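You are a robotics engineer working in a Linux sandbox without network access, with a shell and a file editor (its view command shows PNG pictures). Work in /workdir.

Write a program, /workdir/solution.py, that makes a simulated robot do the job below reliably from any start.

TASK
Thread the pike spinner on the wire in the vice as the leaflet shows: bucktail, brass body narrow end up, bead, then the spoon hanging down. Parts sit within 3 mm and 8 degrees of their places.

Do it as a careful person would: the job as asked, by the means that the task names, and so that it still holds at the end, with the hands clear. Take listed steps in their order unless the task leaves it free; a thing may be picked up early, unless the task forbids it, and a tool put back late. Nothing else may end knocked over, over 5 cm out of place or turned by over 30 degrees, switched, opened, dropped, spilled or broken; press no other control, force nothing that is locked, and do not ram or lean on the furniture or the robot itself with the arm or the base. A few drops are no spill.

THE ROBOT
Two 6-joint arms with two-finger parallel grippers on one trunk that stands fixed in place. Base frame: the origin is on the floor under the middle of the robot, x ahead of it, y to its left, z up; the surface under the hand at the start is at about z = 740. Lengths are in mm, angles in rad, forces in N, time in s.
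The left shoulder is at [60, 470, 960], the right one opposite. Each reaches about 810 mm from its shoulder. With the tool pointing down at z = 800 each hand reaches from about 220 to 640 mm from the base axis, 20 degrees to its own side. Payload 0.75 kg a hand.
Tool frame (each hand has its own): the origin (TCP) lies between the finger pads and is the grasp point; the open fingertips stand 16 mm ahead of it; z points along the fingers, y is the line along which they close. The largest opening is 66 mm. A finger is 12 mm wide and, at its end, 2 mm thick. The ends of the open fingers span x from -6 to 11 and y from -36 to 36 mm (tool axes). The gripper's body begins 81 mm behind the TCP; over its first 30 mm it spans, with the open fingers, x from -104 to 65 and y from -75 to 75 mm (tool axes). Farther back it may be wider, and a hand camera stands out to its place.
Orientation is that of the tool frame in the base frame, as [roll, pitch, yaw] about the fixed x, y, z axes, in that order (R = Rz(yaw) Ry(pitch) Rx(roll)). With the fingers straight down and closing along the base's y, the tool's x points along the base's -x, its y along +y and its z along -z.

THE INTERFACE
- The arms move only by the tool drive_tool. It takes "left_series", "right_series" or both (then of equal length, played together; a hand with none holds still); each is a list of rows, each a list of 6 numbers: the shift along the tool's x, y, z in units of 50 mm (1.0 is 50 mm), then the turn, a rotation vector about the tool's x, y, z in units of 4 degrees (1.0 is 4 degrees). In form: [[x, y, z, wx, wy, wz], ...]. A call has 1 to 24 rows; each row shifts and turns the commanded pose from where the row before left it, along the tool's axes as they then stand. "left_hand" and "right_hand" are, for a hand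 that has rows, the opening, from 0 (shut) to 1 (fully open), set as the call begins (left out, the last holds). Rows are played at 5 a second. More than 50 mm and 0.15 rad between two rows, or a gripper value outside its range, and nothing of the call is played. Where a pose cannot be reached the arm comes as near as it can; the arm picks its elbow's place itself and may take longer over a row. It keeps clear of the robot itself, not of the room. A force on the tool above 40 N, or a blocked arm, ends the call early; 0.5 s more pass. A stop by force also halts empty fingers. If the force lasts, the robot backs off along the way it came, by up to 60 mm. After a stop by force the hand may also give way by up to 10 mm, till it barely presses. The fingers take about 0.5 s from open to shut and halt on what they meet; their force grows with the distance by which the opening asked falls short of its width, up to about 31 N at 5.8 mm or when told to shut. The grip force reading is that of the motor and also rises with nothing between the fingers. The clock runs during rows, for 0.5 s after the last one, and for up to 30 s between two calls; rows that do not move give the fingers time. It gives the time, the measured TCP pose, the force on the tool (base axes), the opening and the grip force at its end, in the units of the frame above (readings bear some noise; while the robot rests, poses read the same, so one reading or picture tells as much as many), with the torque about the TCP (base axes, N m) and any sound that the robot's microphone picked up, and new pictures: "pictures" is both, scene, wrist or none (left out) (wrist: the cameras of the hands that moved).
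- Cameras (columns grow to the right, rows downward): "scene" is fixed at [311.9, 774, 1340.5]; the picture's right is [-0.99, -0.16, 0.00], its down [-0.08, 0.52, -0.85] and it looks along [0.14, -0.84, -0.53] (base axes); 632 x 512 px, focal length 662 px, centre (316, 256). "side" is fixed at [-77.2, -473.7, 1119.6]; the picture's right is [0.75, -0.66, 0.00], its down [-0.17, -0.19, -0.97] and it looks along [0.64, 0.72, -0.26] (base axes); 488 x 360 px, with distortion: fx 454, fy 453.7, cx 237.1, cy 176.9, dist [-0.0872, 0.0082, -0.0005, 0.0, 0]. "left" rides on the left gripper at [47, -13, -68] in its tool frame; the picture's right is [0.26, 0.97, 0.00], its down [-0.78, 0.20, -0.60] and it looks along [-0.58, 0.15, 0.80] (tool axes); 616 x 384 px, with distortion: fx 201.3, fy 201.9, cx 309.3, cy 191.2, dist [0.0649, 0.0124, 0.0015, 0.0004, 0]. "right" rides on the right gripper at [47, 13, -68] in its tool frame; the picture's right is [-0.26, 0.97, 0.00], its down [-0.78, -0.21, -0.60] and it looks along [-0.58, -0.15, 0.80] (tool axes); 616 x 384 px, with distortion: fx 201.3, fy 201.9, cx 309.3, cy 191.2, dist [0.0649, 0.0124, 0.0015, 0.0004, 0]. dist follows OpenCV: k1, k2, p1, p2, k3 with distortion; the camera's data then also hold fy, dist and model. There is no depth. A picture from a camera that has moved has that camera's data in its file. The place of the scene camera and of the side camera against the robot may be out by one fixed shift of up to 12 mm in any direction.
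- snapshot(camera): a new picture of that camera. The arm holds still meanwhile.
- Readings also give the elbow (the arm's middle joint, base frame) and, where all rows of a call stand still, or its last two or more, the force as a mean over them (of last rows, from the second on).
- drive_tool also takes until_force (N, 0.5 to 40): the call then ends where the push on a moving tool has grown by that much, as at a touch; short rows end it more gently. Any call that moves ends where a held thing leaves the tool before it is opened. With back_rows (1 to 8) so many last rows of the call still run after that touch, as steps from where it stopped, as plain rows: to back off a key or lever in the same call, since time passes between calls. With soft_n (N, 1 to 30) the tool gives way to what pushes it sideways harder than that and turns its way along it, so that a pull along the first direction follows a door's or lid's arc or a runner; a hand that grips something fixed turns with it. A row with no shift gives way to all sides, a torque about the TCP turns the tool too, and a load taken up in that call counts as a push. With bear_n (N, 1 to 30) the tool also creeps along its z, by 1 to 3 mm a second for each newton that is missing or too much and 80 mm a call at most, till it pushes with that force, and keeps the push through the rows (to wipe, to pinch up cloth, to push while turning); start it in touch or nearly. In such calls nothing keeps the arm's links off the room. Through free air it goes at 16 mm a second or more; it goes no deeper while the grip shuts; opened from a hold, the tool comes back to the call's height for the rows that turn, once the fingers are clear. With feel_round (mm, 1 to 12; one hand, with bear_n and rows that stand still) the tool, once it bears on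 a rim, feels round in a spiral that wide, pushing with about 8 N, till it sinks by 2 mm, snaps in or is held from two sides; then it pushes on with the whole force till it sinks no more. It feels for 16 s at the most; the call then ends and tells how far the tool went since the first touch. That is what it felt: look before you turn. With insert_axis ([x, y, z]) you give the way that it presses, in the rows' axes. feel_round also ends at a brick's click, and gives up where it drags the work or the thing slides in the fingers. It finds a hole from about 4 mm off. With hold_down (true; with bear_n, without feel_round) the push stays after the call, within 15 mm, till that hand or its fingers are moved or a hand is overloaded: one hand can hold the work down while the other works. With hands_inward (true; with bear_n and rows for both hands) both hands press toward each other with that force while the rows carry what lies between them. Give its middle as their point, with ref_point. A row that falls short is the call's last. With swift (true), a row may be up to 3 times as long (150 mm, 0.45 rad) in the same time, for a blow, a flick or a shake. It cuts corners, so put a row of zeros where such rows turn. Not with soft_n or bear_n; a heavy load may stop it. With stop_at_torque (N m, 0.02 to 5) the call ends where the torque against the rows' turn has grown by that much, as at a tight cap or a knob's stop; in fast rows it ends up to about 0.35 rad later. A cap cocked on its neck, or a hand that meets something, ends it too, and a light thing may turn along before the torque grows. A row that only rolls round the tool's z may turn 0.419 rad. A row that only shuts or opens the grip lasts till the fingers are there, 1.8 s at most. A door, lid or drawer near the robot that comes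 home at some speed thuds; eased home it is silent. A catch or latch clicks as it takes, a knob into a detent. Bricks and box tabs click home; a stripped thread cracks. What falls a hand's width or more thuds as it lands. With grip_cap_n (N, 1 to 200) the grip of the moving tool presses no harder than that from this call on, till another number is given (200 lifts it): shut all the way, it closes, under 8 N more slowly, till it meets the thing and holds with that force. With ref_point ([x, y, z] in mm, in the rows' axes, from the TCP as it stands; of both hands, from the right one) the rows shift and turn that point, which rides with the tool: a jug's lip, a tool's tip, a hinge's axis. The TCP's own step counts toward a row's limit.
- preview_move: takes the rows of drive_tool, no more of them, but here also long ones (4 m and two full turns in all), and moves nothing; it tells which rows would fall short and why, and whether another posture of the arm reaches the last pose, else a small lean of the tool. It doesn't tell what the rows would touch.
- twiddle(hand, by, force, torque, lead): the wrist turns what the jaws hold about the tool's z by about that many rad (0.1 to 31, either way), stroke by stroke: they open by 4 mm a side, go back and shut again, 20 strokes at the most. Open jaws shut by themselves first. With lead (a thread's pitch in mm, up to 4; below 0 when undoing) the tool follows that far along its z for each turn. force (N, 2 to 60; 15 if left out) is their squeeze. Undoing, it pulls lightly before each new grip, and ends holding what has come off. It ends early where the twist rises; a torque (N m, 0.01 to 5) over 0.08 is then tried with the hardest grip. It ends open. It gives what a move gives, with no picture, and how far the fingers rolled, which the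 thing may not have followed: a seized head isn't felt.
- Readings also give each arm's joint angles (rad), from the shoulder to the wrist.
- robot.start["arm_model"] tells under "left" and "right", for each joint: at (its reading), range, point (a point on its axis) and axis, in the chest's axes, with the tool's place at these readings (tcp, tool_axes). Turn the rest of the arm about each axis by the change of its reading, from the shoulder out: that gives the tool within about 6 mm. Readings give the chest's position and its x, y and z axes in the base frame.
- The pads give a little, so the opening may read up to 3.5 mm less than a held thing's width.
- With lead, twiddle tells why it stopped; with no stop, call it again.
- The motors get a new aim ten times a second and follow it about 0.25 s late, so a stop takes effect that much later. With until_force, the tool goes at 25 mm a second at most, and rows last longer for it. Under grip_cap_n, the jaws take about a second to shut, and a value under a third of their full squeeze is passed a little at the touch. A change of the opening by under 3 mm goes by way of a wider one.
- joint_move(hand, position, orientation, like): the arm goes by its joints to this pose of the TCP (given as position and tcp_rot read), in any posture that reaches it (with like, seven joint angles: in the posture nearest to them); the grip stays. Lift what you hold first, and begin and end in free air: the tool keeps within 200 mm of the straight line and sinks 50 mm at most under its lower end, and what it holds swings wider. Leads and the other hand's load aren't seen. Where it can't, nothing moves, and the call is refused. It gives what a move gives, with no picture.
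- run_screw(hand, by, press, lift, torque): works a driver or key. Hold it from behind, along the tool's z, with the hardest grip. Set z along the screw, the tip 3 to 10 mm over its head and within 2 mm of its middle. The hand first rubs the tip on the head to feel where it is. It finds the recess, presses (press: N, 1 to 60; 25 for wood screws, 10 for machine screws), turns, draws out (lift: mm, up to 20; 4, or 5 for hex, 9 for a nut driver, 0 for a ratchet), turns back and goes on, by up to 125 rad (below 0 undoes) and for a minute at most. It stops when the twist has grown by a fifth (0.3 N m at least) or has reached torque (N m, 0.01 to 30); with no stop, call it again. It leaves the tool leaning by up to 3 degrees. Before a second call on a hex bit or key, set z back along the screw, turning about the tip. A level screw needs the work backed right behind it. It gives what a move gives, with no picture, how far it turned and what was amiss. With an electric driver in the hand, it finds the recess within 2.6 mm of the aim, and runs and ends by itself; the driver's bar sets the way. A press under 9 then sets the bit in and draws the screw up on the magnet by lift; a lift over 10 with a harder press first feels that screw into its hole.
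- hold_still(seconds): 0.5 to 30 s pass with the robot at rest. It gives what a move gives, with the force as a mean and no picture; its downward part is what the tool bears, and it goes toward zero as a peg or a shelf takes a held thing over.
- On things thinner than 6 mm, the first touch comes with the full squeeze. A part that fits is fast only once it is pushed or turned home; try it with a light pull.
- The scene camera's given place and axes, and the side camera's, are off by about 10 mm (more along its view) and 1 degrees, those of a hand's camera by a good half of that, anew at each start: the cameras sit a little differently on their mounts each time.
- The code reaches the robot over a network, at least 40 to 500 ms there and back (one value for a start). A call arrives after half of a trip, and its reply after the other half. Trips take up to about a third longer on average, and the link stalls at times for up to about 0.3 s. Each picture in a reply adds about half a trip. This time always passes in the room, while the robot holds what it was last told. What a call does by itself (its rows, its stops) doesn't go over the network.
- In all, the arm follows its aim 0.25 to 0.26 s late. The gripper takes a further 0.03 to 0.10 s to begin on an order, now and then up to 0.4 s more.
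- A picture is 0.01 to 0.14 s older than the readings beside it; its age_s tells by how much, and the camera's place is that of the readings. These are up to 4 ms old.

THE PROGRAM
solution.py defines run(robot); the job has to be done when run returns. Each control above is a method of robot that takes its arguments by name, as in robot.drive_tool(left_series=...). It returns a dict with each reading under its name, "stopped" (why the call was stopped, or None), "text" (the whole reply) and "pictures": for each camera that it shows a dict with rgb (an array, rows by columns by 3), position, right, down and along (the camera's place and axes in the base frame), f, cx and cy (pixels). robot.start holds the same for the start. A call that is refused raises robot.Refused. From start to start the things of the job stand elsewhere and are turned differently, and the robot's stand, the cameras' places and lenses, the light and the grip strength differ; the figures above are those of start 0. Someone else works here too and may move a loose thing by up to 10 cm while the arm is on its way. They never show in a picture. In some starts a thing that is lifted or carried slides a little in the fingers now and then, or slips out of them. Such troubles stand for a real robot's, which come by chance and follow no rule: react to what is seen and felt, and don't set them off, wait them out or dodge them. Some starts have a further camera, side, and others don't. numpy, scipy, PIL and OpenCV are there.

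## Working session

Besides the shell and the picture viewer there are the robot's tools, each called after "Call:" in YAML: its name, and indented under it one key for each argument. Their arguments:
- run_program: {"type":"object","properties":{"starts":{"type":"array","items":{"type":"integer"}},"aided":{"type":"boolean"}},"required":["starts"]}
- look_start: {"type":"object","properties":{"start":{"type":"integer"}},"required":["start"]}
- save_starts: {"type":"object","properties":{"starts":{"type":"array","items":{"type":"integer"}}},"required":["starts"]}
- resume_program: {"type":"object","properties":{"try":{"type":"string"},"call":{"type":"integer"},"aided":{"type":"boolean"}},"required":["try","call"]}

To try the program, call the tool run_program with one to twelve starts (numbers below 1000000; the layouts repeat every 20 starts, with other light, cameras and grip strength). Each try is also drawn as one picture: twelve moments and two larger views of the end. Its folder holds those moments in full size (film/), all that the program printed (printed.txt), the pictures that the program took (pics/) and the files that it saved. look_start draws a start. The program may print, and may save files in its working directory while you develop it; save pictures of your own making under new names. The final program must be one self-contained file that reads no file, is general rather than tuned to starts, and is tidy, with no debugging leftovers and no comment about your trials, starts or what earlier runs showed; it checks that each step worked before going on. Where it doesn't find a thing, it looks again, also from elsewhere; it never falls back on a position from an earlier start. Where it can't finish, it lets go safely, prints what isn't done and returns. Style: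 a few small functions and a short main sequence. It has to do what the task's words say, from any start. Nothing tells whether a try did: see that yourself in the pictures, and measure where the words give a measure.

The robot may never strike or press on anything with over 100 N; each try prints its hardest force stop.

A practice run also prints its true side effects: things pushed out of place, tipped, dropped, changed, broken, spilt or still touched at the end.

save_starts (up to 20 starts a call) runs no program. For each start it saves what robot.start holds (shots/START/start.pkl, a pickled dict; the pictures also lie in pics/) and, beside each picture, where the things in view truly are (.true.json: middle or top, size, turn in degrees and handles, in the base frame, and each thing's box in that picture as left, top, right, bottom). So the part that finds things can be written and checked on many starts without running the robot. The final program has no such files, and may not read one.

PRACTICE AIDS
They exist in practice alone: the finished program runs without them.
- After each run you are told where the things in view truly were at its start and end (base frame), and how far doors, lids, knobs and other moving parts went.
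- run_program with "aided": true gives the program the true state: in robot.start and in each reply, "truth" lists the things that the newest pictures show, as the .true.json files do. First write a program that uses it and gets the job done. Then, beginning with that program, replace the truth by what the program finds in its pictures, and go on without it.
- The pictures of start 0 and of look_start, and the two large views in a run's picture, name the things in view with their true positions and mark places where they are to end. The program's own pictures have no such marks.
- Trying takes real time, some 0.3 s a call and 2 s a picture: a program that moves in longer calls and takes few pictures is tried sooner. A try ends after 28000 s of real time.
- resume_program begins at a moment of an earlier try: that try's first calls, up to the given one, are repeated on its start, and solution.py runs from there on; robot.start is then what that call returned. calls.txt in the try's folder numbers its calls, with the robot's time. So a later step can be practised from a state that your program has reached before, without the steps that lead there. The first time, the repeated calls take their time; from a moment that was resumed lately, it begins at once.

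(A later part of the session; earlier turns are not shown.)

```bash
cd /workdir && cat src/e_cal.py src/f_part.py src/g_find.py
```

```text
# ---------------------------------------------------------------- calibration on the board

BOARD_OUTLINE = drawn_lines(*along_sides([(x * BOARD_HALF[0], y * BOARD_HALF[1], BOARD) for x, y in
                                          ((-1, -1), (1, -1), (1, 1), (-1, 1), (-1, -1))], 6))


def find_board(views):
    """The board's rough pose in the frame in which the views' cameras are given."""
    xs, ys = np.arange(200, 900, 4), np.arange(-550, 600, 4)
    total = 0
    for view in views:
        warmth = sample(view.warmth, view.pixels(plan_grid(xs, ys, BOARD)))
        known = np.isfinite(warmth).astype(np.float32)
        around = cv2.blur(np.nan_to_num(warmth), (15, 15)) / (cv2.blur(known, (15, 15)) + 1e-6)
        total = total + np.nan_to_num(np.clip(around - warmth, -6, 6))
    options = []
    for yaw in np.radians(np.arange(-30, 31, 2)):
        local = plan_grid(np.arange(-220, 221, 4), np.arange(-260, 261, 4), 0) @ rot_z(yaw)
        inside = (BOARD_HALF - np.abs(local[..., :2])).min(-1)
        match = cv2.matchTemplate(total, (np.sign(inside) * (np.abs(inside) < 20)).astype(np.float32), cv2.TM_CCORR)
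        i, j = np.unravel_index(match.argmax(), match.shape)
        options.append((match.max(), xs[i] + 220, ys[j] + 260, yaw))
    _, x, y, yaw = max(options)
    return frame([x, y, 0], rot_z(yaw))


def contrast(view, image, inner, outer, most):
    """How much the image rises from the inner to the outer points, for each set of them."""
    rise = sample(image, view.pixels(outer)) - sample(image, view.pixels(inner))
    return np.nan_to_num(np.clip(rise, -most, most)).mean(-1)


def finger_edges():
    """Points on the open fingers' edges as the hand's own camera sees them, and the edges' directions."""
    points, ways = [], []
    for side in (-1, 1):
        y = side * OPEN / 2
        for edge in ([(13, y + side * 12.5, -9), (8.5, y + side * 1.1, 15)], [(6.5, y, 16), (0, y, 16)],
                     [(-2.3, y + side * 0.1, 15), (-15.1, y + side * 3.55, -21)]):
            edge_points, edge_ways = along_sides(edge, 1.8)
            points.append(edge_points)
            ways.append(edge_ways * side)
    return np.vstack(points), np.vstack(ways)


def fit_mount(arm, views):
    """Find from the open fingers in its pictures where the camera sits on the hand."""
    view = copy(views[0])
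    view.light = np.median([each.light for each in views], axis=0)
    outline = drawn_lines(*finger_edges())
    points, normals = outline(view, inverse(arm.mount))
    shifts = np.array(list(product(np.arange(-16, 17, 1.6), repeat=3)))
    pixels = view.project(moved(inverse(arm.mount), points - shifts[:, None]))
    dim = np.minimum(view.light, 70)
    rough = nudged(arm.mount, shifts[np.nansum(sample(dim, pixels + 3 * normals) - sample(dim, pixels - 3 * normals), 1).argmax()])
    x, share = fit_edges([view], "light", outline, lambda x, _: inverse(nudged(rough, x[:3], x[3:])),
                         np.array([3, 3, 3, 0.3, 0.3, 0.3]), (5, 3, 2), 5)
    if share[0] < 0.5:
        raise Trouble(f"the {arm.side} camera does not show its fingers")
    arm.mount = nudged(rough, x[:3], x[3:])


def fit_arm(arm, views):
    """Find from the board's edges in its pictures by how much the arm's readings are out.

    Besides the lasting errors, each posture may have a small one of its own.
    """
    def placed(x, view):
        arm.base, arm.offsets, arm.flange = nudged(rough, x[:3]), x[3:9], nudged(frame(), x[9:12], x[12:15])
        return inverse(arm.tool(view.joints + x[15:].reshape(-1, 6)[views.index(view)]) @ arm.mount)

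    for view in views:
        view.pose = arm.chain(view.joints)[2] @ arm.mount
    rough = inverse(find_board(views))
    spread = np.repeat([20, 1, 0.04, 0.5, 0.3, 0.001], [2, 1, 6, 3, 3, 6 * len(views)])
    x, shares = fit_edges(views, "warmth", BOARD_OUTLINE, placed, spread, (25, 15, 8, 4, 2), 2)
    for view in views:
        view.pose = inverse(placed(x, view))
    if np.median(shares) < 0.15:
        raise Trouble(f"the {arm.side} camera does not show the board")


def overview(room, arm, ahead=0, outward=0):
    """Pictures of the board and the table round it, or of a place so far off, from varied postures."""
    views = []
    for x, y, distance, turn, tilt in ((-60, 190, 290, 25, 15), (40, 150, 330, -25, 25), (40, 40, 330, 20, 45),
                                       (-90, 60, 300, -30, 5), (-60, 120, 300, -10, 55)):
        target = np.array([x + ahead, -arm.sign * (y + outward), BOARD])
        q = viewpoint(room, arm, target, distance, heading_of(arm, target) + arm.sign * turn, tilt, 60)
        if q is not None:
            travel(room, arm, q, 55)
            views.append(arm.look())
    park(room, arm)
    return views


def fixed_view(robot, pose=None):
    """A picture of the scene camera; unless its pose is given, that is found from the board."""
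    view = View(robot.snapshot(camera="scene")["pictures"]["scene"])
    if pose is None:
        rough = inverse(find_board([view])) @ view.pose
        x, _ = fit_edges([view], "warmth", BOARD_OUTLINE, lambda x, _: inverse(nudged(rough, x[:3], x[3:])),
                         np.array([20, 20, 20, 1.5, 1.5, 1.5]), (12, 6, 3, 2), 2)
        pose = nudged(rough, x[:3], x[3:])
    view.pose = pose
    return view


def leaflet_edges(inset):
    """Points along the leaflet's foot and lower sides, so far inside them."""
    up, half = np.array([np.sin(LEAFLET_LEAN), 0, np.cos(LEAFLET_LEAN)]), np.array([0, LEAFLET_HALF - inset, 0])
    foot = inset * up if inset > 0 else np.array([inset, 0, 0])
    return np.vstack([np.linspace(foot - 0.9 * half, foot + 0.9 * half, 24)]
                     + [np.linspace(15 * up + side * half, 100 * up + side * half, 8) for side in (-1, 1)])


def find_leaflet(views):
    """The pose of the middle of the leaflet's front foot."""
    best = np.array([160.0, 0, 0])
    for inset, step, counts in ((8, (6, 10, 2), (10, 6, 8)), (4, (1.5, 3, 0.5), (5, 4, 5))):
        options = best + step * np.array(list(product(*(range(-n, n + 1) for n in counts))))
        poses = np.array([frame([x, y, TABLE], rot_z(np.radians(yaw))) for x, y, yaw in options])
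        inner, outer = (leaflet_edges(d) @ poses[:, :3, :3].transpose(0, 2, 1) + poses[:, None, :3, 3] for d in (inset, -inset))
        pick = sum(contrast(view, view.warmth, inner, outer, 40) for view in views).argmax()
        best = options[pick]
    return poses[pick]


def calibrate(room):
    """Calibrate both arms and the scene camera against the board; returns the pictures taken."""
    board = find_board([View(room.robot.start["pictures"]["scene"])])
    for arm in room.arms:
        arm.base = inverse(board)
        arm.grip(OPEN)
    for arm in room.arms:
        park(room, arm)
    views = []
    for arm in room.arms:
        own = overview(room, arm)
        fit_mount(arm, own)
        fit_arm(arm, own)
        views += own
    views.append(fixed_view(room.robot))
    room.scene = views[-1].pose
    room.leaflet = find_leaflet(views)
    return views


# ---------------------------------------------------------------- the parts' shapes

def turned(profile):
    """Points on a round piece, from pairs of height and radius."""
    angles = np.linspace(0, 2 * np.pi, 28, endpoint=False)
    return np.array([(r * np.cos(a), r * np.sin(a), z) for z, r in profile for a in angles])


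def dished(stations):
    """Points on the blade, from its height, half width and the rim's and the back's distance from the bore."""
    return np.array([(back + (rim - back) * t * t, half * t, z) for z, half, rim, back in stations
                     for t in np.linspace(-1, 1, 7)])


PROFILES = {
    "bucktail": [[(-20, 9.4), (-14, 10.7), (-7.3, 11), (-0.5, 10.5), (6.4, 8.8), (12.2, 5.6)], [(12.2, 5.6), (20, 5.6)]],
    "body": [[(-14, 4.4), (-11.5, 6.4), (-8, 7.3), (-2, 7.4), (4, 6.9), (10, 5.4), (14, 3.7)]],
    "bead": [[(7.7 * np.sin(a), 7.7 * np.cos(a)) for a in np.radians(np.linspace(-64, 64, 9))]],
    "spoon": [[(-7, 4.6), (7, 4.6)]],
}
BLADE = [(1, 1.1, 8.6, 9.4), (-5.4, 5.5, 9.8, 12.3), (-13.9, 9.6, 11.3, 15.1), (-23.5, 12.6, 13.2, 18.2),
         (-32, 12.8, 14.9, 18.9), (-39.4, 10.3, 16.5, 18.8), (-44.8, 6.1, 17.7, 19.1), (-48, 0.6, 18.2, 18.4)]
PIECES = {name: [turned(each) for each in profiles] + [dished(BLADE)] * (name == "spoon") for name, profiles in PROFILES.items()}
FACES = {name: [ConvexHull(piece).equations for piece in pieces] for name, pieces in PIECES.items()}
# How each part can rest: the tilt of its bore, its roll about the bore, the height of its origin.
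RESTS = {
    "bucktail": [(0, 0, 20), (97, 0, 10.5), (180, 0, 20)],
    "body": [(0, 0, 14), (93, 0, 7.3), (180, 0, 14)],
    "bead": [(0, 0, 7.2)],
    "spoon": [(107, 13, 9.2), (107, -13, 9.2), (62, 166, 7.4), (62, -166, 7.4), (54, 140, 7.4), (54, -140, 7.4)],
}


def hidden(eye, points, faces, margin):
    """Which points a convex solid, grown by the margin, hides from the eye."""
    start, rate = faces[:, :3] @ eye + faces[:, 3] - margin, (points - eye) @ faces[:, :3].T
    crossing = -start / np.where(np.abs(rate) < 1e-9, 1e-9, rate)
    enter, leave = np.where(rate < 0, crossing, 0).max(1), np.where(rate >= 0, crossing, 1).min(1)
    return enter < np.minimum(leave, 1)


FINGER = np.array([(x, y, 16 - back) for back in (0, 60) for x in finger_extent(back)[:2]
                   for y in (0.096 * back, finger_extent(back)[2] - 0.9)])
FINGER_FACES = ConvexHull(FINGER).equations


def finger_frames(tool, width):
    """The two fingers' frames, one of them mirrored."""
    return [tool @ frame([0, side * width / 2, 0], np.diag([1, side, 1])) for side in (-1, 1)]


def behind_fingers(view, points, margin=0.8):
    """Which of the points, given in the camera's frame, some finger hides."""
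    covered = np.zeros(len(points), bool)
    for finger in view.fingers:
        covered |= hidden(inverse(finger)[:3, 3], moved(inverse(finger), points), FINGER_FACES, margin)
    return covered


def rim(view, pose, piece, count):
    """Points evenly spread round a convex piece's silhouette, and the outward normals in the picture."""
    pixels = view.project(moved(pose, piece))
    loop = cv2.convexHull(pixels.astype(np.float32), returnPoints=False)[:, 0]
    loop = np.r_[loop, loop[:1]]
    sides = np.diff(pixels[loop], axis=0)
    length = np.r_[0, np.cumsum(np.linalg.norm(sides, axis=1))]
    at = np.interp((np.arange(count) + 0.5) / count * length[-1], length, np.arange(len(loop)))
    k = np.minimum(at.astype(int), len(sides) - 1)
    return piece[loop[k]] + (at - k)[:, None] * (piece[loop[k + 1]] - piece[loop[k]]), unit(sides[k, ::-1] * [1, -1])


def silhouette(name, count=40, others=()):
    """The outline of a part, as far as neither the fingers nor the other parts hide it."""
    def outline(view, pose):
        eye, kept = inverse(pose)[:3, 3], []
        for k, piece in enumerate(PIECES[name]):
            points, normals = rim(view, pose, piece, count)
            free = ~behind_fingers(view, moved(pose, points))
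            for faces in FACES[name][:k] + FACES[name][k + 1:]:
                free &= ~hidden(eye, points, faces, 0.4)
            for other in others:
                free &= ~other.hides(view.pose[:3, 3], moved(view.pose @ pose, points), 0.8)
            kept.append(np.c_[points, normals][free])
        return np.hsplit(np.vstack(kept), [3])
    return outline


class Part:
    """A part and where it is."""

    def __init__(self, name, pose):
        self.name, self.pose = name, pose

    def balls(self):
        """Balls (x, y, z, radius) that enclose it."""
        balls = [(0, 0, z, r + 1) for profile in PROFILES[self.name] for z, r in profile]
        if self.name == "spoon":
            balls += [((edge + back) / 2, y * half, z, 4.5) for z, half, edge, back in BLADE for y in (-0.7, 0, 0.7)]
        balls = np.array(balls)
        return np.c_[moved(self.pose, balls[:, :3]), balls[:, 3]]

    def hides(self, eye, points, margin):
        """Which points it hides from the eye, when grown by the margin."""
        eye, points = moved(inverse(self.pose), eye), moved(inverse(self.pose), points)
        return np.any([hidden(eye, points, faces, margin) for faces in FACES[self.name]], axis=0)


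def stands(pose):
    return abs(pose[2, 2]) > 0.995


def outline_scores(outline, views, pose, shifts):
    """How well the outline matches the views, for each shift of the pose."""
    total = 0
    for view in views:
        points, normals = outline(view, inverse(view.pose) @ pose)
        centre = pose[:3, 3]
        pixels = view.pixels(moved(pose, points)) + (view.pixels(centre + shifts) - view.pixels(centre))[:, None]
        if len(points):
            step = np.linalg.norm(sample(view.tone, pixels + 1.3 * normals) - sample(view.tone, pixels - 1.3 * normals), axis=2)
            total = total + np.nan_to_num(step / (step + 15)).sum(1) / (len(points) + 5)
    return total + np.zeros(len(shifts))


def refine(outline, views, pose, spread, play, reaches=(4, 3, 2, 2)):
    """The pose near the given one that fits the outline to the views, and how well it does.

    Each camera may stand beside its reckoned place by about play.
    """
    def placed(x, view):
        k = 6 + 2 * views.index(view)
        return frame([x[k], x[k + 1], 0]) @ inverse(view.pose) @ nudged(pose, x[:3], x[3:6])

    x, shares = fit_edges(views, "rgb", outline, placed, np.r_[spread, [play] * 2 * len(views)], reaches, 3)
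    return nudged(pose, x[:3], x[3:6]), shares.mean()


def match(name, views, place, reach=9):
    """The part's pose near the place, whichever way it rests, and how well that fits the views."""
    steps = np.arange(-reach, reach + 0.1, 1.5)
    shifts = plan_grid(steps, steps, 0).reshape(-1, 3)
    options, outline = [], silhouette(name, 24)
    for (tilt, roll, height), floor in product(RESTS[name], set(ground(place + 2 * shifts))):
        for heading in np.radians(range(0, 360, 12) if tilt % 180 else [0]):
            pose = frame([*place[:2], floor + height], rot_z(heading) @ rot_y(np.radians(tilt)) @ rot_z(np.radians(roll)))
            scores = outline_scores(outline, views, pose, shifts)
            options.append((scores.max(), nudged(pose, shifts[scores.argmax()])))
    tried = []
    for _, pose in sorted(options, key=lambda option: -option[0]):
        if len(tried) < 4 and all(pose[:3, 2] @ other[:3, 2] < 0.9 or pose[:3, 0] @ other[:3, 0] < 0.8 for other in tried):
            tried.append(pose)
    fits = [refine(silhouette(name), views, pose, [3, 3, 0.7] + [0.1 if stands(pose) else 10] * 3, 1) for pose in tried]
    return max(fits, key=lambda fit: fit[1] + outline_scores(outline, views, fit[0], np.zeros((1, 3)))[0] / len(views)
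               - 0.15 * (fit[0][2, 2] < -0.9))


# ---------------------------------------------------------------- finding the parts

def ramp(values, low, high):
    return np.clip((values - low) / (high - low), 0, 1)


def likeness(view, name):
    """For each pixel, how much it looks like the part (for the spoon, like its black sleeve), from 0 to 1."""
    board = sample(view.rgb, view.pixels(plan_grid(np.arange(-100, 101, 5), np.arange(-200, 201, 5), BOARD))).reshape(-1, 3)
    board = board[board.max(1) > 45]
    white = np.median(board, axis=0) if len(board) > 150 else np.full(3, np.median(view.light))
    red, green, blue = np.moveaxis(np.log((view.rgb + 8) / (white + 8)), -1, 0)
    reddish, yellowish = red - green, green - blue
    if name == "bucktail":
        return ramp(reddish, 0.24, 0.16) * ramp(yellowish, 0.45, 0.7)
    if name == "body":
        return ramp(reddish, 0.16, 0.24) * ramp(yellowish - reddish, 0.25, 0.5) * ramp(yellowish, 0.55, 0.8)
    if name == "bead":
        return ramp(reddish - yellowish, 0.5, 0.9)
    return ramp(red, -0.7, -1.3) * ramp(reddish, 0.4, 0.25) * ramp(yellowish, 0.5, 0.3)


def evidence(room, name, views, points):
    """How much the views agree that the part is at each of the points, and how many of them show the point."""
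    total, count = 0, 0
    for view in views:
        like = likeness(view, name).astype(np.float32)
        if name == "spoon":
            like -= cv2.morphologyEx(like, cv2.MORPH_OPEN, np.ones((27, 27)))
        for finger in view.fingers:
            corners = cv2.convexHull(view.project(moved(finger, FINGER)).astype(np.int32))
            like[cv2.fillConvexPoly(np.zeros(like.shape, np.uint8), corners, 1) > 0] = np.nan
        seen = sample(like, view.pixels(points))
        if view.fingers:
            seen[np.linalg.norm(points - view.pose[:3, 3], axis=-1) > 2.2 * (view.pose[2, 3] - TABLE) + 20] = np.nan
        total, count = total + np.nan_to_num(seen), count + np.isfinite(seen)
    return total / np.maximum(count + 0.5, 1), count


def sightings(room, name, views):
    """Places where the part may be, with the likeliest first."""
    points = plan_grid(np.arange(-320, 300, 2), np.arange(-440, 440, 2), 0)
    points[..., 2] = ground(points, 4) + 7.5
    score = cv2.blur(evidence(room, name, views, points)[0].astype(np.float32), (3, 3))
    if name == "spoon":
        score -= 1.5 * cv2.blur(score, (13, 13)) - 0.25 * score
    score[room.behind_leaflet(points) > -3] = 0
    others = [(POST, 11), ((0, 0), 50 if name == "spoon" else 14)]
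    for place, radius in others + [(ball[:2], 9) for part in room.loose.values() if (name, part.name) == ("spoon", "bucktail")
                                   for ball in part.balls()]:
        score[np.linalg.norm(points[..., :2] - place, axis=2) < radius] = 0
    places = []
    while len(places) < 3 and score.max() > 0.25:
        peak = points.reshape(-1, 3)[score.argmax()]
        near = np.linalg.norm(points - peak, axis=2) < 22
        places.append(np.average(points[near], axis=0, weights=np.maximum(score[near] - 0.6 * score.max(), 0)))
        score[near] = 0
    return places


def locate(room, name, views):
    """The part's likeliest pose in the views and how well it fits them; None where nothing looks like it."""
    fits = []
    for place in sightings(room, name, views):
        showing = [view for view in views if evidence(room, name, [view], place[None, None])[1].all()]
        fits.append(match(name, sorted(showing, key=lambda view: np.linalg.norm(view.pose[:3, 3] - place))[:4], place))
        if fits[-1][1] > 0.6:
            break
    return max(fits, key=lambda fit: fit[1], default=(None, 0))
```

```bash
cd /workdir && cat src/h_plan.py src/i_pick.py
```

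```text
# ---------------------------------------------------------------- choosing a grasp

ORDER = ["bucktail", "body", "bead", "spoon"]
HALF_LENGTH = {"bucktail": 20, "body": 14, "bead": 7, "spoon": 7}
SEAT = {"bucktail": 832, "body": 866, "bead": 887, "spoon": 901}
ARRIVAL = {"bucktail": 25, "body": 25, "bead": 25, "spoon": 58}
BACK, SHOVE = frame([0, 0, -32]), 28
SPOTS = sorted(product((-72, -30, 15), (-165, -120, -75, 75, 120, 165)), key=lambda spot: spot[0] + abs(abs(spot[1]) - 115))
# Where a part can be pinched: the point on it, its width there, whether across or along the bore, and a cost.
PINCHES = {
    "bucktail": [((0, 0, -7), 22, 0, 0), ((0, 0, 0), 21, 0, 1)],
    "body": [((0, 0, -4), 14.8, 0, 0)],
    "bead": [((0, 0, 0), 15.4, 0, 0)],
    "spoon": [((0, 0, 1.5), 9.2, 0, 0)],
}
CARRYING_PINCHES = {
    "bucktail": [((0, 0, 0), 40, 90, 1)],
    "body": [((0, 0, 0), 28, 90, 1)],
    "bead": [((0, 0, 0), 14, 90, 0.5)],
    "spoon": [],
}


class Grasp:
    """A way to take a part: hold is the part's pose in the tool's frame, opening the fingers' gap on the way in."""

    def __init__(self, part, arm, hold, width, opening, cost):
        self.name, self.rest = part.name, part.pose
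        self.arm, self.hold, self.width, self.opening, self.cost = arm, hold, width, opening, cost
        self.heading = None

    def tool_for(self, pose):
        return pose @ inverse(self.hold)

    def holds(self):
        """Whether the fingers stand as far apart as the part would keep them."""
        return abs(self.arm.width - self.width + 1.5) < 3.5


def pinches_blade(hold):
    """Whether fingers shut on the spoon's sleeve would come down on its blade."""
    blade = PIECES["spoon"][1]
    x, y, z = moved(hold, np.r_[blade, (blade[7:] + blade[:-7]) / 2]).T
    low, high, thick = finger_extent(16 - z)
    return ((z < 17) & (x > low - 0.5) & (x < high + 0.5) & (np.abs(y) > 4.6 + 0.096 * (16 - z))).any()


def walk(arm, poses):
    """Joint angles for poses that are passed one after the other, as far as that goes without a turn of the wrist."""
    last = None
    for pose in poses:
        q = arm.solve(pose, last)
        if q is None or (last is not None and np.abs(q - last).max() > 0.6):
            return
        yield (last := q)


def follow(arm, poses):
    """Joint angles for all the poses, or None."""
    path = np.array(list(walk(arm, poses)))
    return path if len(path) == len(poses) else None


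def strain(path):
    """How near a path comes to a straight wrist, a straight elbow or the end of a joint's range."""
    return (3 * max(0, 0.55 - np.abs(path[:, 4]).min()) + 2 * max(0, 0.65 - path[:, 2].min())
            + 2 * max(0, 0.25 - np.minimum(path - LOWEST, HIGHEST - path)[:, [1, 3, 4, 5]].min()))


def way_in(tool):
    """Tool poses for a grasp: at the part, lifted off it, and drawn back from it."""
    return [tool, nudged(tool, 14 * UP), tool @ BACK]


def deepest_grasp(arm, part, point, axes, width, gauges):
    """The grasp with these tool axes (in the part's frame) that reaches farthest past the point, or None."""
    rising = part.pose[2, :3] @ axes
    for depth, gap in product((8, 6, 5, 4, 3, 2.2), gauges):
        hold = inverse(frame(point - axes @ [3.2 - 0.45 * (8 - depth) * rising[0], 0, 16 - depth], axes))
        path = follow(arm, way_in(part.pose @ inverse(hold)))
        if path is None or gauges[gap](path[2]) < -5:
            return None
        if gauges[gap](path[0]) > 0.4 and gauges[gap](path[2]) > 6 and not (width < 10 and pinches_blade(hold)):
            cost = strain(path) + 0.3 * max(0, 6 - depth) + 0.05 * (16 - gap) + 2 * abs(rising[1])
            return Grasp(part, arm, hold, width, width + gap, cost + 0.05 * max(0, 20 - gauges[gap](path[2])))
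    return None


def grasps(room, part, pinches, tilts):
    """All feasible grasps of the part as it lies, the best first."""
    found = []
    for arm, (point, width, roll, extra) in product(room.arms, pinches):
        gauges = {gap: room.gauge(arm, width + gap, but=[part.name], alone=True, stroke=gap) for gap in (16, 9)}
        for tilt, spin in product(tilts, bearing(part.pose[2]) + np.arange(0, 360, 9)):
            axes = pointing(spin, tilt, roll)
            rising = part.pose[2, :3] @ axes
            if rising[2] < -0.45 and abs(rising[1]) < 0.4:
                grasp = deepest_grasp(arm, part, point, axes, width, gauges)
                if grasp:
                    grasp.cost += extra + 2 * room.balked(grasp.tool_for(part.pose))
                    found.append(grasp)
    return sorted(found, key=lambda grasp: grasp.cost)


def on_wire(height, turn=0):
    """The pose of a part on the wire's line, with its origin at that height and turned by so many degrees."""
    return frame(height * UP, rot_z(np.radians(turn)))


def spin_for(hold, heading):
    """The turn of a held part on the wire at which the hand comes from that heading."""
    return heading - bearing(inverse(hold)[:3, 2])


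def best_heading(room, name, arm, hold):
    """The cost of threading a part so held, and the heading from which the hand best comes; None if it cannot."""
    clearance = room.gauge(arm, 36, but=["stack", name], alone=True)
    facing, options = heading_of(arm, UP), []
    for heading in facing + np.arange(-70, 71, 10):
        tools = [on_wire(z, spin_for(hold, heading)) @ inverse(hold)
                 for z in np.linspace(WIRE_TOP + HALF_LENGTH[name] + ARRIVAL[name], SEAT[name] - 3, 4)]
        path = follow(arm, tools + [tools[-1] @ BACK])
        if path is not None and clearance(path[3]) > 5 and clearance(path[0]) > 20:
            crowding = max(0, (heading - facing) * arm.sign * -1) / 50
            options.append((strain(path) + np.ptp(path[:4, 3]) + abs(heading - facing) / 100 + crowding, heading))
    return min(options, default=None)


def threading_grasp(room, part, favoured=None):
    """The best grasp that lets the same hand thread the part, or None."""
    options, headings = [], {}
    for grasp in grasps(room, part, PINCHES[part.name], range(34, 113, 6)):
        up = grasp.hold[:3, 2]
        key = (grasp.arm.side, round(up[2], 2))
        if key not in headings:
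            headings[key] = best_heading(room, part.name, grasp.arm, grasp.hold)
        if headings[key]:
            cost, grasp.heading = headings[key]
            grasp.cost += cost + 2 * max(0, -up[2] - 0.65) + 2 * max(0, up[2])
            grasp.cost -= 0.7 * (grasp.arm is favoured)
            options.append(grasp)
    return min(options, key=lambda grasp: grasp.cost, default=None)


def resting_places(room, grasp):
    """Poses on free spots of the board in which the hand can leave the part lying as it did (on its side, if upside down)."""
    clearance = room.gauge(grasp.arm, grasp.width + 9, but=[grasp.name], alone=True)
    others, hinge = room.obstacles(grasp.arm, [grasp.name], True), grasp.tool_for(grasp.rest)[:3, 1]
    for spot in SPOTS:
        options = []
        for tip, turn in product((0,) if grasp.rest[2, 2] > -0.7 else (90, -90), np.radians(range(0, 360, 20))):
            axes = rot_z(turn) @ rot_about(tip * hinge) @ grasp.rest[:3, :3]
            points = np.vstack(PIECES[grasp.name]) @ axes.T
            pose = frame([*(spot - points.mean(0)[:2]), BOARD - points[:, 2].min()], axes)
            path = follow(grasp.arm, way_in(grasp.tool_for(pose)))
            free = apart(Part(grasp.name, pose).balls(), others) > 14
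            if free and path is not None and clearance(path[0]) > -1 and clearance(path[2]) > 6:
                options.append((strain(path), pose))
        yield from sorted(options, key=lambda option: option[0])[:1 if stands(grasp.rest) else None]


def relay(room, part):
    """A grasp, and a pose to carry the part to, from which it is best taken for threading; None if there is none."""
    carrying = grasps(room, part, PINCHES[part.name] + CARRYING_PINCHES[part.name], range(-180, 180, 12))
    options = []
    for grasp in carrying[:12:3]:
        for cost, pose in islice(resting_places(room, grasp), 24):
            onward = threading_grasp(room, Part(part.name, pose))
            if onward:
                options.append((grasp.cost + cost + onward.cost, grasp, pose))
                if cost + onward.cost < 1.2:
                    break
        if options:
            return min(options, key=lambda option: option[0])[1:]
    return None


def shoves(room, part):
    """Ways to push the part towards open ground: the cost, the arm, the fingers' gap, the direction and the tool's poses."""
    balls = part.balls()
    middle, others = balls[:, :3].mean(0), room.obstacles(None, [part.name], True)
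    for heading in range(0, 360, 20):
        way, side, _ = rot_z(np.radians(heading)).T
        gaps = [apart(balls + np.r_[way * along, 0], others) for along in np.linspace(0, SHOVE, 8)]
        start, end = middle + way * (((balls[:, :3] - middle) @ way - balls[:, 3]).min() - 9), middle + SHOVE * way
        if min(gaps[1:]) < min(gaps[0] - 1, 2) or np.ptp(ground([start, middle, end])) or room.behind_leaflet(end) > -25:
            continue
        gap = 0.35 * np.ptp(balls[:, :3] @ side)
        cost = np.linalg.norm(end[:2] - SPOTS, axis=1).min() / 50 - min(gaps[-1], 25) / 10 - gap / 15
        for arm, tilt, roll in product(room.arms, (-20, 0, 20, 40), (0, 180)):
            axes, clearance = pointing(heading, tilt, roll), room.gauge(arm, gap, but=[part.name], alone=True)
            first = frame([*start[:2], ground(middle) + 4 + abs(tilt) / 11] - axes @ [3.2, 0, 16], axes)
            tools = [nudged(first, ahead * way + up * UP) for ahead, up in ((0, 35), (0, 0), (SHOVE + 4, 0), (SHOVE - 4, 35))]
            path = follow(arm, tools)
            if path is not None and min(map(clearance, np.linspace(path[1], path[2], 6))) > 2.5:
                yield cost + strain(path) + abs(tilt - 20) / 60, arm, gap, way, [nudged(tool, -3 * UP) for tool in tools]


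# ---------------------------------------------------------------- looking for a part

def survey(room, views, names, least=0.5):
    """Note where the named parts are, from pictures of the whole table."""
    for name in names:
        pose, fit = locate(room, name, views)
        if fit > least:
            room.loose[name] = Part(name, pose)


def only(room, arm):
    """Clear the table for this arm and open its fingers."""
    park(room, room.other(arm))
    if arm.width < OPEN - 3:
        arm.grip(OPEN)


def look_from(room, arm, target, sides, distance=140):
    """Pictures of the target from about these headings and tilts, as far as the hand gets there."""
    views = []
    for heading, tilt in sides:
        q = viewpoint(room, arm, target, distance, heading, tilt, 15)
        if q is not None:
            travel(room, arm, q, 20)
            views.append(arm.look())
    return views


def bore_scores(view, centre, axes):
    """For each direction, how clearly the view shows the bead's bore along it; negative where it should and does not."""
    centre = refine(silhouette("bead"), [view], frame(centre), [1, 1, 1, 0.1, 0.1, 0.1], 0.01)[0][:3, 3]
    eye, side = unit(view.pose[:3, 3] - centre), across(view, centre)
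    angles, facing = np.linspace(0, 2 * np.pi, 12, endpoint=False), axes @ eye
    mouths = centre + 6.3 * (np.sign(facing)[:, None] * axes)[:, None]
    rings = mouths + 2.6 * (np.outer(np.cos(angles), side) + np.outer(np.sin(angles), np.cross(eye, side)))
    red = np.log(view.rgb[..., 0] + 10)
    darkness = np.quantile(sample(red, view.pixels(rings)), 0.25, axis=1) - sample(red, view.pixels(mouths))[:, 0]
    return (np.clip(np.nan_to_num(darkness), 0, 1) - 0.2) * ramp(np.abs(facing), 0.4, 0.7)


def find_bore(room, arm, centre, views):
    """The bead's pose, from these pictures and from more along the likeliest line of its bore."""
    axes = np.array([pointing(heading, 180 - tilt)[:, 2] for tilt in range(0, 91, 3)
                     for heading in np.linspace(0, 360, int(120 * np.sin(np.radians(tilt))) + 1, endpoint=False)])
    axes *= np.where(axes @ [-1, 0, 1] < 0, -1, 1)[:, None]
    scores, tried = sum(bore_scores(view, centre, axes) for view in views), 0
    for _ in range(5):
        axis = axes[(scores - tried).argmax()]
        if scores.max() > 0.75:
            break
        tried = tried + 0.3 * (np.abs(axes @ axis) > 0.9)
        for view in look_from(room, arm, centre, [(bearing(-axis) + turn, 55) for turn in (-20, 20)]):
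            scores = scores + bore_scores(view, centre, axes)
    axis = axes[scores.argmax()]
    return frame(centre, np.eye(3) if axis[2] > 0.96 else rot_z(np.radians(bearing(axis))) @ rot_y(np.arccos(axis[2])))


def inspect(room, part, least):
    """Look at the part from nearby and correct its pose; returns the arm that did, or None if the part is not there."""
    plan, target = threading_grasp(room, part), moved(part.pose, [4, 0, -10] if part.name == "spoon" else [0, 0, 0])
    first = plan.arm if plan else room.arms[int(target[1] < room.arms[0].base[1, 3])]
    for arm in (first, room.other(first)):
        only(room, arm)
        views = look_from(room, arm, target, [(heading_of(arm, target) + turn, tilt) for turn, tilt in ((-40, 38), (40, 38), (0, 12))])
        if views:
            pose, fit = match(part.name, views, part.pose[:3, 3])
            if fit < 0.75:
                pose, fit = max((pose, fit), locate(room, part.name, views), key=lambda found: found[1])
            if fit < least:
                return None
            part.pose = find_bore(room, arm, pose[:3, 3], views) if part.name == "bead" else pose
            return arm
    return None


def find(room, name):
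    """The part as it lies now and the arm that saw it; where it is gone, the table is searched for it."""
    for ahead, outward, least in ((0, 0, 0.6), (-70, 130, 0.55), (90, 100, 0.5), (0, 0, 0.45), (0, None, 0.4)):
        arm = name in room.loose and inspect(room, room.loose[name], least)
        if arm:
            return room.loose[name], arm
        room.loose.pop(name, None)
        if outward is not None:
            views = []
            for arm in room.arms:
                only(room, arm)
                views += overview(room, arm, ahead, outward)
            survey(room, views + [fixed_view(room.robot, room.scene)], ORDER[ORDER.index(name):], least - 0.1)
    raise Lost(f"the {name} is not to be found")


# ---------------------------------------------------------------- picking up and setting down

def recheck(arm, part, reach):
    """Correct the part's pose by a picture from where the hand is; it has to be there still."""
    view, outline = arm.look(), silhouette(part.name)
    shifts = sideways(view, part.pose[:3, 3], reach)
    shift = shifts[(outline_scores(outline, [view], part.pose, shifts) - 0.01 * np.linalg.norm(shifts, axis=1)).argmax()]
    turn = 0.1 if stands(part.pose) or part.name == "bead" else 2
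    pose, fit = refine(outline, [view], nudged(part.pose, shift), [0.3, 0.3, 0.3, turn, turn, turn], 0.01, (3, 2))
    if fit < 0.4:
        raise Trouble(f"the {part.name} is not where it was")
    part.pose = pose


def hold_board(room, arm, near):
    """Press the board down with the shut fingers, as close to the point as the hand gets."""
    clearance = room.gauge(arm, 0)
    spots = plan_grid(np.linspace(-90, 90, 7), np.linspace(-190, 190, 13), BOARD).reshape(-1, 3)
    for spot, tilt, turn in product(sorted(spots, key=lambda spot: np.linalg.norm(spot - near)), (0, 20), (0, 40, -40)):
        axes = pointing(heading_of(arm, spot) + turn, tilt)
        tool = frame(spot - axes @ [3.2, 0, 16], axes)
        path = follow(arm, [nudged(tool, up * UP) for up in (45, 16, -25)])
        if path is not None and clearance(path[0]) > 20 and clearance(path[1]) > 13:
            arm.grip(0)
            travel(room, arm, path[0], 15)
            for depth in range(-4, 25, 4):
                arm.go(nudged(tool, -depth * UP), pace=4)
                if arm.force[2] > 22:
                    break
            return
    raise Trouble(f"the {arm.side} hand cannot hold the board down")


def pick(room, part, grasp):
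    """Take the part and lift it; grasp.hold then tells how it sits in the hand."""
    arm = grasp.arm
    only(room, arm)
    room.balks.append(grasp.tool_for(part.pose))
    travel(room, arm, follow(arm, way_in(grasp.tool_for(part.pose)))[2], 15)
    recheck(arm, part, 6)
    arm.grip(grasp.opening)
    arm.go(way_in(grasp.tool_for(part.pose))[2])
    arm.go(grasp.tool_for(part.pose) @ frame([0, 0, -8]), within=1.5, tries=2)
    recheck(arm, part, 1.5)
    if np.linalg.norm(arm.go(grasp.tool_for(part.pose), within=1, tries=4, pace=4)) > 3:
        raise Trouble(f"the fingers do not get round the {part.name}")
    grasp.hold = inverse(arm.tool()) @ part.pose
    arm.grip(grasp.width + 4)
    arm.grip(0)
    if not grasp.holds():
        raise Trouble(f"the {part.name} is not between the fingers")
    arm.held, tool = grasp, arm.tool()
    del room.loose[part.name]
    room.balks.clear()
    for pose in (nudged(tool, 14 * UP), nudged(tool @ BACK, 14 * UP)):
        arm.go(pose)


def let_go(arm):
    """Open the fingers a little and draw them back."""
    tool, width, arm.held = arm.tool(), arm.width, None
    arm.grip(width + 4.5)
    arm.grip(width + 11)
    arm.go(tool @ BACK)


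def set_down(room, grasp, pose):
    """Leave the held part on the board in that pose."""
    arm = grasp.arm
    travel(room, arm, arm.solve(nudged(grasp.tool_for(pose), 35 * UP), bend=0.05), 15)
    arm.go(nudged(grasp.tool_for(pose), 6 * UP))
    arm.go(nudged(grasp.tool_for(pose), -2.5 * UP), pace=2)
    room.loose[grasp.name] = Part(grasp.name, pose)
    let_go(arm)


def shove(room, part):
    """Push a part that cannot be taken as it lies a little way, with the fingers' edges."""
    options = sorted(shoves(room, part), key=lambda option: option[0])
    if not options:
        raise Lost(f"the {part.name} lies where no hand can take it")
    _, arm, gap, way, tools = options[0]
    only(room, arm)
    arm.grip(gap)
    travel(room, arm, arm.solve(tools[0]), 15)
    for tool in tools[1:]:
        arm.go(tool, within=1.5, tries=2, pace=5)
    part.pose = nudged(part.pose, 0.8 * SHOVE * way)
    room.balks.clear()
```

```bash
cd /workdir && cat src/j_wire.py src/k_thread.py src/l_turn.py src/m_main.py
```

```text
# ---------------------------------------------------------------- seeing the wire and the part in the hand

def across(view, point):
    """The level direction at right angles to the view's line of sight to the point."""
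    return unit(np.cross(point - view.pose[:3, 3], UP))


def sideways(view, point, reach):
    """A square grid of shifts at right angles to the view's line of sight to the point."""
    side, steps = across(view, point), np.arange(-reach, reach + 0.1, 0.5)
    return plan_grid(steps, steps, 0).reshape(-1, 3) @ [side, unit(np.cross(side, point - view.pose[:3, 3])), UP]


def find_wire(view, tip, reach, part):
    """How far across from tip the view shows the wire, or None where it does not; the part may cover it."""
    heights, offsets = np.arange(-42, -3, 0.75), np.arange(-reach - 2, reach + 2.05, 0.1)
    points = tip + heights[:, None, None] * UP + offsets[:, None] * across(view, tip)
    strip = gaussian_filter1d(sample(view.tone, view.pixels(points)), 1, axis=0)
    covered = behind_fingers(view, moved(inverse(view.pose), points.reshape(-1, 3)), 1.5)
    covered |= part.hides(view.pose[:3, 3], 2 * points.reshape(-1, 3) - view.pose[:3, 3], 1.5)
    strip[covered.reshape(strip.shape[:2])] = np.nan
    ridge = np.minimum(*(np.linalg.norm(strip[:, 20:-20] - beside, axis=2) for beside in (strip[:, 4:-36], strip[:, 36:-4])))
    shown, offsets = np.isfinite(ridge).sum(0), offsets[20:-20]
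    score = gaussian_filter1d(np.nansum(ridge / (ridge + 4), 0) / (shown + 12), 2)
    best, usual = score.argmax(), np.quantile(score, 0.3)
    near = np.maximum(score - 0.6 * score[best] - 0.4 * usual, 0) * (np.abs(np.arange(len(score)) - best) < 14)
    in_sight = shown[best] > 12 and shown[np.abs(offsets) < reach / 2].min() > 12
    return near @ offsets / near.sum() if in_sight and score[best] - usual > 0.15 else None


def fingertips(width, name, hold):
    """The outline of the ends of two fingers that hold a part, as another camera sees them."""
    def outline(view, pose):
        fingers, kept = finger_frames(pose, width), []
        for finger, other in (fingers, fingers[::-1]):
            points, normals = rim(view, finger, FINGER, 120)
            seen, free = moved(finger, points), points[:, 2] > -15
            free &= ~hidden(inverse(other)[:3, 3], moved(inverse(other), seen), FINGER_FACES, -0.9)
            free &= ~Part(name, pose @ hold).hides(np.zeros(3), seen, -0.9)
            kept.append(np.c_[moved(inverse(pose), seen), normals][free])
        return np.hsplit(np.vstack(kept), [3])
    return outline


def find_hand(view, arm, name, hold):
    """Shift the other hand's view so that it shows this hand where it is reckoned to be; returns the shift."""
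    tool = arm.tool()
    shifts = sideways(view, tool[:3, 3], 17)
    fingers = outline_scores(fingertips(arm.width, name, hold), [view], tool, shifts)
    part = outline_scores(silhouette(name), [view], tool @ hold, shifts).reshape(int(len(shifts) ** 0.5), -1)
    shift = shifts[(fingers + 0.7 * cv2.dilate(part, np.ones((13, 13))).ravel() - 0.0005 * (shifts ** 2).sum(1)).argmax()]
    view.pose = nudged(view.pose, -shift)
    view.fingers = view.fingers + finger_frames(inverse(view.pose) @ tool, arm.width)
    return shift


def rough_holds(name, views, tool, hold):
    """The holds that fit the views best: one close to the given hold and one after a long slide."""
    steps = np.arange(-14, 14.1, 0.7)
    sight = unit(hold[:3, 3] - moved(inverse(tool), views[0].pose[:3, 3]))
    slides = np.outer(steps, unit(np.cross(sight, [0, 1, 0])))
    tilts = range(-16, 17, 4) if len(views) > 1 and name != "bead" else [0]
    options, outline = ([], []), silhouette(name)
    for depth, tilt, roll in product(1.2 * np.arange(-13, 9), tilts, range(-28, 29, 7) if name == "spoon" else [0]):
        guess = nudged(hold, depth * sight * [1, 0, 1] - [0, hold[1, 3], 0], [0, tilt, 0]) @ frame(axes=rot_about([0, 0, roll]))
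        scores = outline_scores(outline, views, tool @ guess, slides @ tool[:3, :3].T) - (tilt / 60) ** 2 - (roll / 150) ** 2
        for kept, doubt in zip(options, (1, 0.05)):
            weighed = scores - doubt * (0.002 * steps ** 2 + 0.004 * depth ** 2)
            kept.append((weighed.max(), nudged(guess, slides[weighed.argmax()])))
    return [max(kept, key=lambda option: option[0])[1] for kept in options]


def fit_hold(name, views, tool, hold):
    """How the part sits in the hand, from the hand's own view and maybe the other hand's; and how well that fits."""
    def fitted(pose):
        def placed(x, view):
            return inverse(view.pose) @ nudged(pose, x[:3] + x[6] * UP * views.index(view), x[3:6])

        spread = np.repeat([0.5, 0.01 if name == "bead" else 2, 0.5], [3, 3, 1])
        x, shares = fit_edges(views, "rgb", silhouette(name, 60), placed, spread, (3, 2, 2), 3)
        return inverse(tool) @ nudged(pose, x[:3], x[3:6]), shares.mean()

    near, far = (fitted(tool @ guess) for guess in rough_holds(name, views, tool, hold))
    return far if far[1] > near[1] + 0.07 else near


# ---------------------------------------------------------------- threading

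class Aim:
    """A held part and the wire's tip, both as the holding arm has to reckon with them."""

    def __init__(self, grasp):
        self.name, self.grasp, self.arm = grasp.name, grasp, grasp.arm
        self.tip, self.sightings = WIRE_TOP * UP, {}

    def part(self):
        return Part(self.name, self.arm.tool() @ self.grasp.hold)

    def mouth(self):
        """Where the lower end of the part's bore is, from the wire's tip."""
        return moved(self.part().pose, [0, 0, -HALF_LENGTH[self.name]]) - self.tip

    def tool(self, gap, beside=(0, 0)):
        """The tool pose that holds the part upright, with its lower end so far above the tip."""
        axes = rot_z(np.radians(spin_for(self.grasp.hold, self.grasp.heading)))
        return self.grasp.tool_for(frame(self.tip + [*beside, HALF_LENGTH[self.name] + gap], axes))

    def note_wire(self, view, key):
        """Correct the tip's place by where the view shows the wire; tells whether it does."""
        top = self.tip + min(0, self.mouth()[2]) * UP
        offset = find_wire(view, top, 4 if key in self.sightings else 9, self.part())
        if offset is not None:
            normal = across(view, top)
            self.sightings[key] = (normal, normal @ top + offset)
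            normals, places = map(np.array, zip(*self.sightings.values()))
            self.tip = self.tip + np.linalg.lstsq(normals, places - normals @ self.tip, rcond=0.1)[0]
        return offset is not None

    def note_hold(self, views):
        hold, fit = fit_hold(self.name, views, self.arm.tool(), self.grasp.hold)
        if fit < 0.45 or not self.grasp.holds():
            raise Trouble(f"the {self.name} does not sit in the fingers as it should")
        self.grasp.hold = hold

    def sight_alone(self):
        """See the part and the wire with the holding hand's camera, stepping aside if the part covers the wire."""
        for step in (0, 32, -32, 20, -20):
            self.arm.go(nudged(self.tool(16), step * (self.tool(16) @ self.grasp.hold)[:3, 1]))
            view = self.arm.look()
            if step == 0:
                self.note_hold([view])
            if self.note_wire(view, "own"):
                return
        raise Trouble("the wire is not to be seen")

    def sight(self, watcher):
        """See the part and the wire with both hands' cameras."""
        own, other = self.arm.look(), watcher.look()
        self.tip[2] = WIRE_TOP - find_hand(other, self.arm, self.name, self.grasp.hold)[2] / 2
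        self.note_hold([own, other])
        self.note_wire(own, "own")
        self.note_wire(other, "other")
        if "other" not in self.sightings:
            raise Trouble("the wire is not to be seen from the side")


def slip_on(aim, watcher, beside):
    """Try to bring the part down over the wire's tip; tells whether the wire is then in its bore."""
    arm = aim.arm
    for _ in range(3):
        arm.go(aim.tool(8, beside))
        if np.linalg.norm(arm.go(aim.tool(3.5, beside), pace=3)[:2]) < 1:
            break
    for gap in (-7, -16):
        if arm.go(aim.tool(gap, beside), pace=2.5)[2] < (-5 if gap < -10 else -6):
            return False
    aim.sight(watcher)
    return aim.mouth()[2] < -10 and np.linalg.norm(aim.mouth()[:2]) < 3


def lower(aim):
    """Slide the part down the wire till just above its seat, giving way to where the wire guides it."""
    bottom = SEAT[aim.name] + 2 - HALF_LENGTH[aim.name] - WIRE_TOP
    for gap in np.linspace(aim.mouth()[2], bottom, int((aim.mouth()[2] - bottom) / 18) + 2)[1:]:
        aim.tip[:2] += 0.4 * aim.mouth()[:2]
        if aim.arm.go(aim.tool(gap), pace=4)[2] < -9 and gap > bottom + 5:
            raise Trouble(f"the {aim.name} sticks on the wire")


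def lift_off(grasp):
    """Take a part that is held on or next to the wire up clear of it."""
    x, y, z = (grasp.arm.tool() @ grasp.hold)[:3, 3]
    if np.hypot(x, y) < 25 and z > SEAT[grasp.name] - 10:
        for _ in np.arange(z, WIRE_TOP + HALF_LENGTH[grasp.name] + ARRIVAL[grasp.name] - 8, 15):
            grasp.arm.go(nudged(grasp.arm.tool(), 15 * UP), pace=5)


def thread(room, grasp):
    """Take the held part over the wire's tip and down to its seat."""
    arm, aim = grasp.arm, Aim(grasp)
    watcher = room.other(arm)
    travel(room, arm, arm.solve(aim.tool(ARRIVAL[grasp.name]), bend=0.1), 20)
    aim.sight_alone()
    arm.go(aim.tool(16))
    travel(room, watcher, viewpoint(room, watcher, aim.tip + 5 * UP, 140, grasp.heading + 90 * watcher.sign, 85, 20), 20)
    aim.sight(watcher)
    for ahead, left in ((0, 0), (0, 0), (1.7, 0), (-1.7, 0), (0, 1.7), (0, -1.7)):
        arm.go(aim.tool(10))
        aim.sight(watcher)
        if slip_on(aim, watcher, rot_z(np.radians(grasp.heading))[:2, :2] @ [ahead, left]):
            park(room, watcher)
            return lower(aim)
        arm.go(nudged(arm.tool(), (8 - aim.mouth()[2]) * UP), pace=5)
    raise Trouble(f"the {grasp.name} does not go on the wire")


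# ---------------------------------------------------------------- the parts on the wire

BLADE_WAY, BLADE_LEAN = -90, np.radians(8)


def seated(name, yaw):
    """The parts up to the named one on their seats; the spoon hangs with its blade leaning in."""
    return [Part(each, on_wire(SEAT[each], yaw) @ frame(axes=rot_y(BLADE_LEAN * (each == "spoon"))))
            for each in ORDER[:ORDER.index(name) + 1]]


def stack_shift(view, parts):
    """How well the view shows the parts on the wire, and how far beside their reckoned place."""
    middle = on_wire(np.mean([part.pose[2, 3] for part in parts]))

    def outline(view, _):
        kept = []
        for part in parts:
            points, normals = silhouette(part.name, 30, [other for other in parts if other is not part])(view, inverse(view.pose) @ part.pose)
            kept.append(np.c_[moved(inverse(middle) @ part.pose, points), normals])
        return np.hsplit(np.vstack(kept), [3])

    shifts = sideways(view, middle[:3, 3], 11)
    scores = outline_scores(outline, [view], middle, shifts) - 0.0003 * (shifts ** 2).sum(1)
    return scores.max(), shifts[scores.argmax()]


def fit_on_seat(name, views):
    """The pose on its seat that fits the part best to the views, and how well it does."""
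    def rough(yaws):
        return max(yaws, key=lambda yaw: sum(stack_shift(view, seated(name, yaw))[0] for view in views))

    yaw = rough(rough(range(0, 360, 12)) + np.arange(-9, 10, 3)) if name == "spoon" else 0
    *below, part = parts = seated(name, yaw)
    for view in views:
        view.pose = nudged(view.pose, -stack_shift(view, parts)[1])
    return refine(silhouette(name, 60, below), views, part.pose, [0.4, 0.4, 0.4, 1.5, 1.5, 6], 0.5, (3, 2, 2))


def on_seat(room, name):
    """The part's pose if the hands' cameras show it on its seat, or else None."""
    views = []
    for arm in sorted(room.arms, key=lambda arm: np.linalg.norm(arm.tool()[:2, 3])):
        only(room, arm)
        views += look_from(room, arm, (SEAT[name] - 15) * UP, [(heading_of(arm, UP) + 20 * arm.sign, 80)], 130)
    pose, fit = fit_on_seat(name, views)
    return pose if fit > 0.58 else None


def turns_for(room, grasp, yaw):
    """The yaws through which a hand that holds the spoon on the wire gets its blade nearest to its place."""
    arm, error, options = grasp.arm, wrapped(BLADE_WAY - yaw), []
    clearance = room.gauge(arm, 26, but=["stack", "spoon"], alone=True)

    def free(q):
        back = arm.solve(arm.tool(q) @ BACK, q, bend=0.12)
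        return back is not None and (q > LOWEST).all() and (q < HIGHEST).all() and clearance(q) > 8

    for turn in (error, error - 360 * np.sign(error)):
        turns = np.linspace(yaw, yaw + turn, int(abs(turn) / 7) + 2)
        path = takewhile(free, walk(arm, (grasp.tool_for(on_wire(SEAT["spoon"], each)) for each in turns)))
        options.append(list(turns[:len(list(path))]))
    return min(options, key=lambda turns: abs(wrapped(BLADE_WAY - turns[-1])) + len(turns) / 10 if turns else 999)


def swivel(grasp, turns):
    """Turn the held spoon about the wire, giving way to it."""
    centre = (grasp.arm.tool() @ grasp.hold)[:3, 3]
    for turn in turns[1:]:
        centre[:2] -= 0.4 * grasp.arm.go(grasp.tool_for(frame(centre, rot_z(np.radians(turn)))), pace=6)[:2]


def sleeve_grasp(room, yaw):
    """The grasp on the threaded spoon's sleeve that turns it best, and the yaws it passes."""
    options, spoon = [], Part("spoon", on_wire(SEAT["spoon"], yaw))
    for arm, tilt, side, askew in product(room.arms, (40, 55, 70, 85), (0, 180), range(-30, 31, 10)):
        axes = pointing(side + askew, tilt)
        grasp = Grasp(spoon, arm, inverse(frame(2 * UP - axes @ [3.2, 0, 11], axes)), 9.2, 26, abs(askew) / 8 + abs(tilt - 60) / 15)
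        tool = grasp.tool_for(spoon.pose)
        path = follow(arm, [tool @ BACK, tool])
        turns = [] if path is None or pinches_blade(grasp.hold) else turns_for(room, grasp, yaw)
        if len(turns) > 1:
            cost = grasp.cost + 2 * strain(path) + 10 * room.balked(tool)
            options.append((abs(wrapped(BLADE_WAY - turns[-1])) + cost, grasp, turns))
    if not options:
        raise Lost("no hand gets at the spoon to turn it")
    return min(options, key=lambda option: option[0])[1:]


def turn_spoon(room, yaw):
    """Pinch the threaded spoon's sleeve and turn the blade towards its place."""
    grasp, turns = sleeve_grasp(room, yaw)
    arm, tool = grasp.arm, grasp.tool_for(grasp.rest)
    only(room, arm)
    room.balks.append(tool)
    travel(room, arm, arm.solve(tool @ BACK), 15)
    seen = nudged(tool, stack_shift(arm.look(), seated("spoon", yaw))[1])
    arm.grip(grasp.opening)
    arm.go(seen @ BACK)
    arm.go(seen @ frame([0, 0, -10]), within=1.5, tries=2)
    arm.go(nudged(tool, stack_shift(arm.look(), seated("spoon", yaw))[1]), tries=3, pace=4)
    arm.grip(grasp.width + 4)
    arm.grip(0)
    if grasp.holds():
        swivel(grasp, turns)
        room.balks.clear()
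    let_go(arm)


# ---------------------------------------------------------------- the job

def recover(room):
    """Set down what a hand still holds and take both hands clear."""
    for arm in sorted(room.arms, key=lambda arm: bool(arm.held)):
        grasp = arm.held
        with suppress(Trouble):
            if grasp and grasp.holds():
                lift_off(grasp)
                for _, pose in islice(resting_places(room, grasp), 1):
                    set_down(room, grasp, pose)
            elif room.gauge(arm, arm.width)(arm.joints) < 15:
                let_go(arm)
            else:
                arm.held = None
        park(room, arm)


def attempt(room, name, patience):
    """Thread the part or, if it lies awkwardly, bring it to where it can be taken for that."""
    part, arm = find(room, name)
    grasp = threading_grasp(room, part, arm)
    detour = (grasp is None or grasp.cost > patience) and relay(room, part)
    if len(room.balks) > 2 or not (grasp or detour):
        shove(room, part)
    elif detour:
        pick(room, part, detour[0])
        set_down(room, *detour)
    else:
        pick(room, part, grasp)
        thread(room, grasp)
        if name == "spoon":
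            swivel(grasp, turns_for(room, grasp, spin_for(grasp.hold, grasp.heading)))
        let_go(grasp.arm)


def put_on(room, name):
    """Get the part onto its seat on the wire; returns its pose there."""
    for patience in np.arange(2.5, 8.5, 0.5):
        try:
            attempt(room, name, patience)
        except Lost:
            raise
        except Trouble as trouble:
            print(f"Trying again: {trouble}.")
            recover(room)
        pose = None if name in room.loose else on_seat(room, name)
        if pose is not None:
            return pose
    raise Lost(f"the {name} did not go on the wire")


def set_blade(room, pose):
    """Turn the threaded spoon till its blade hangs on the side that the leaflet shows."""
    for _ in range(8):
        if pose is None:
            raise Lost("the spoon is not to be seen on its seat")
        room.loose["spoon"], yaw = Part("spoon", pose), bearing(pose[:3, 0])
        if abs(wrapped(yaw - BLADE_WAY)) < 4:
            return
        try:
            turn_spoon(room, yaw)
        except Trouble as trouble:
            print(f"Trying again: {trouble}.")
            recover(room)
        pose = on_seat(room, "spoon")
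    raise Lost("the spoon does not stay turned as it should")


def run(robot):
    room, steps = Room(robot), [f"threading the {name}" for name in ORDER] + ["turning the blade to the right"]
    try:
        survey(room, calibrate(room), ORDER)
        for name in ORDER:
            pose = put_on(room, name)
            steps.pop(0)
        set_blade(room, pose)
        print("The spinner is threaded.")
    except (Trouble, robot.Refused) as trouble:
        print(f"Not done: {', '.join(steps)}; {trouble}.")
    with suppress(Trouble, robot.Refused):
        recover(room)
```

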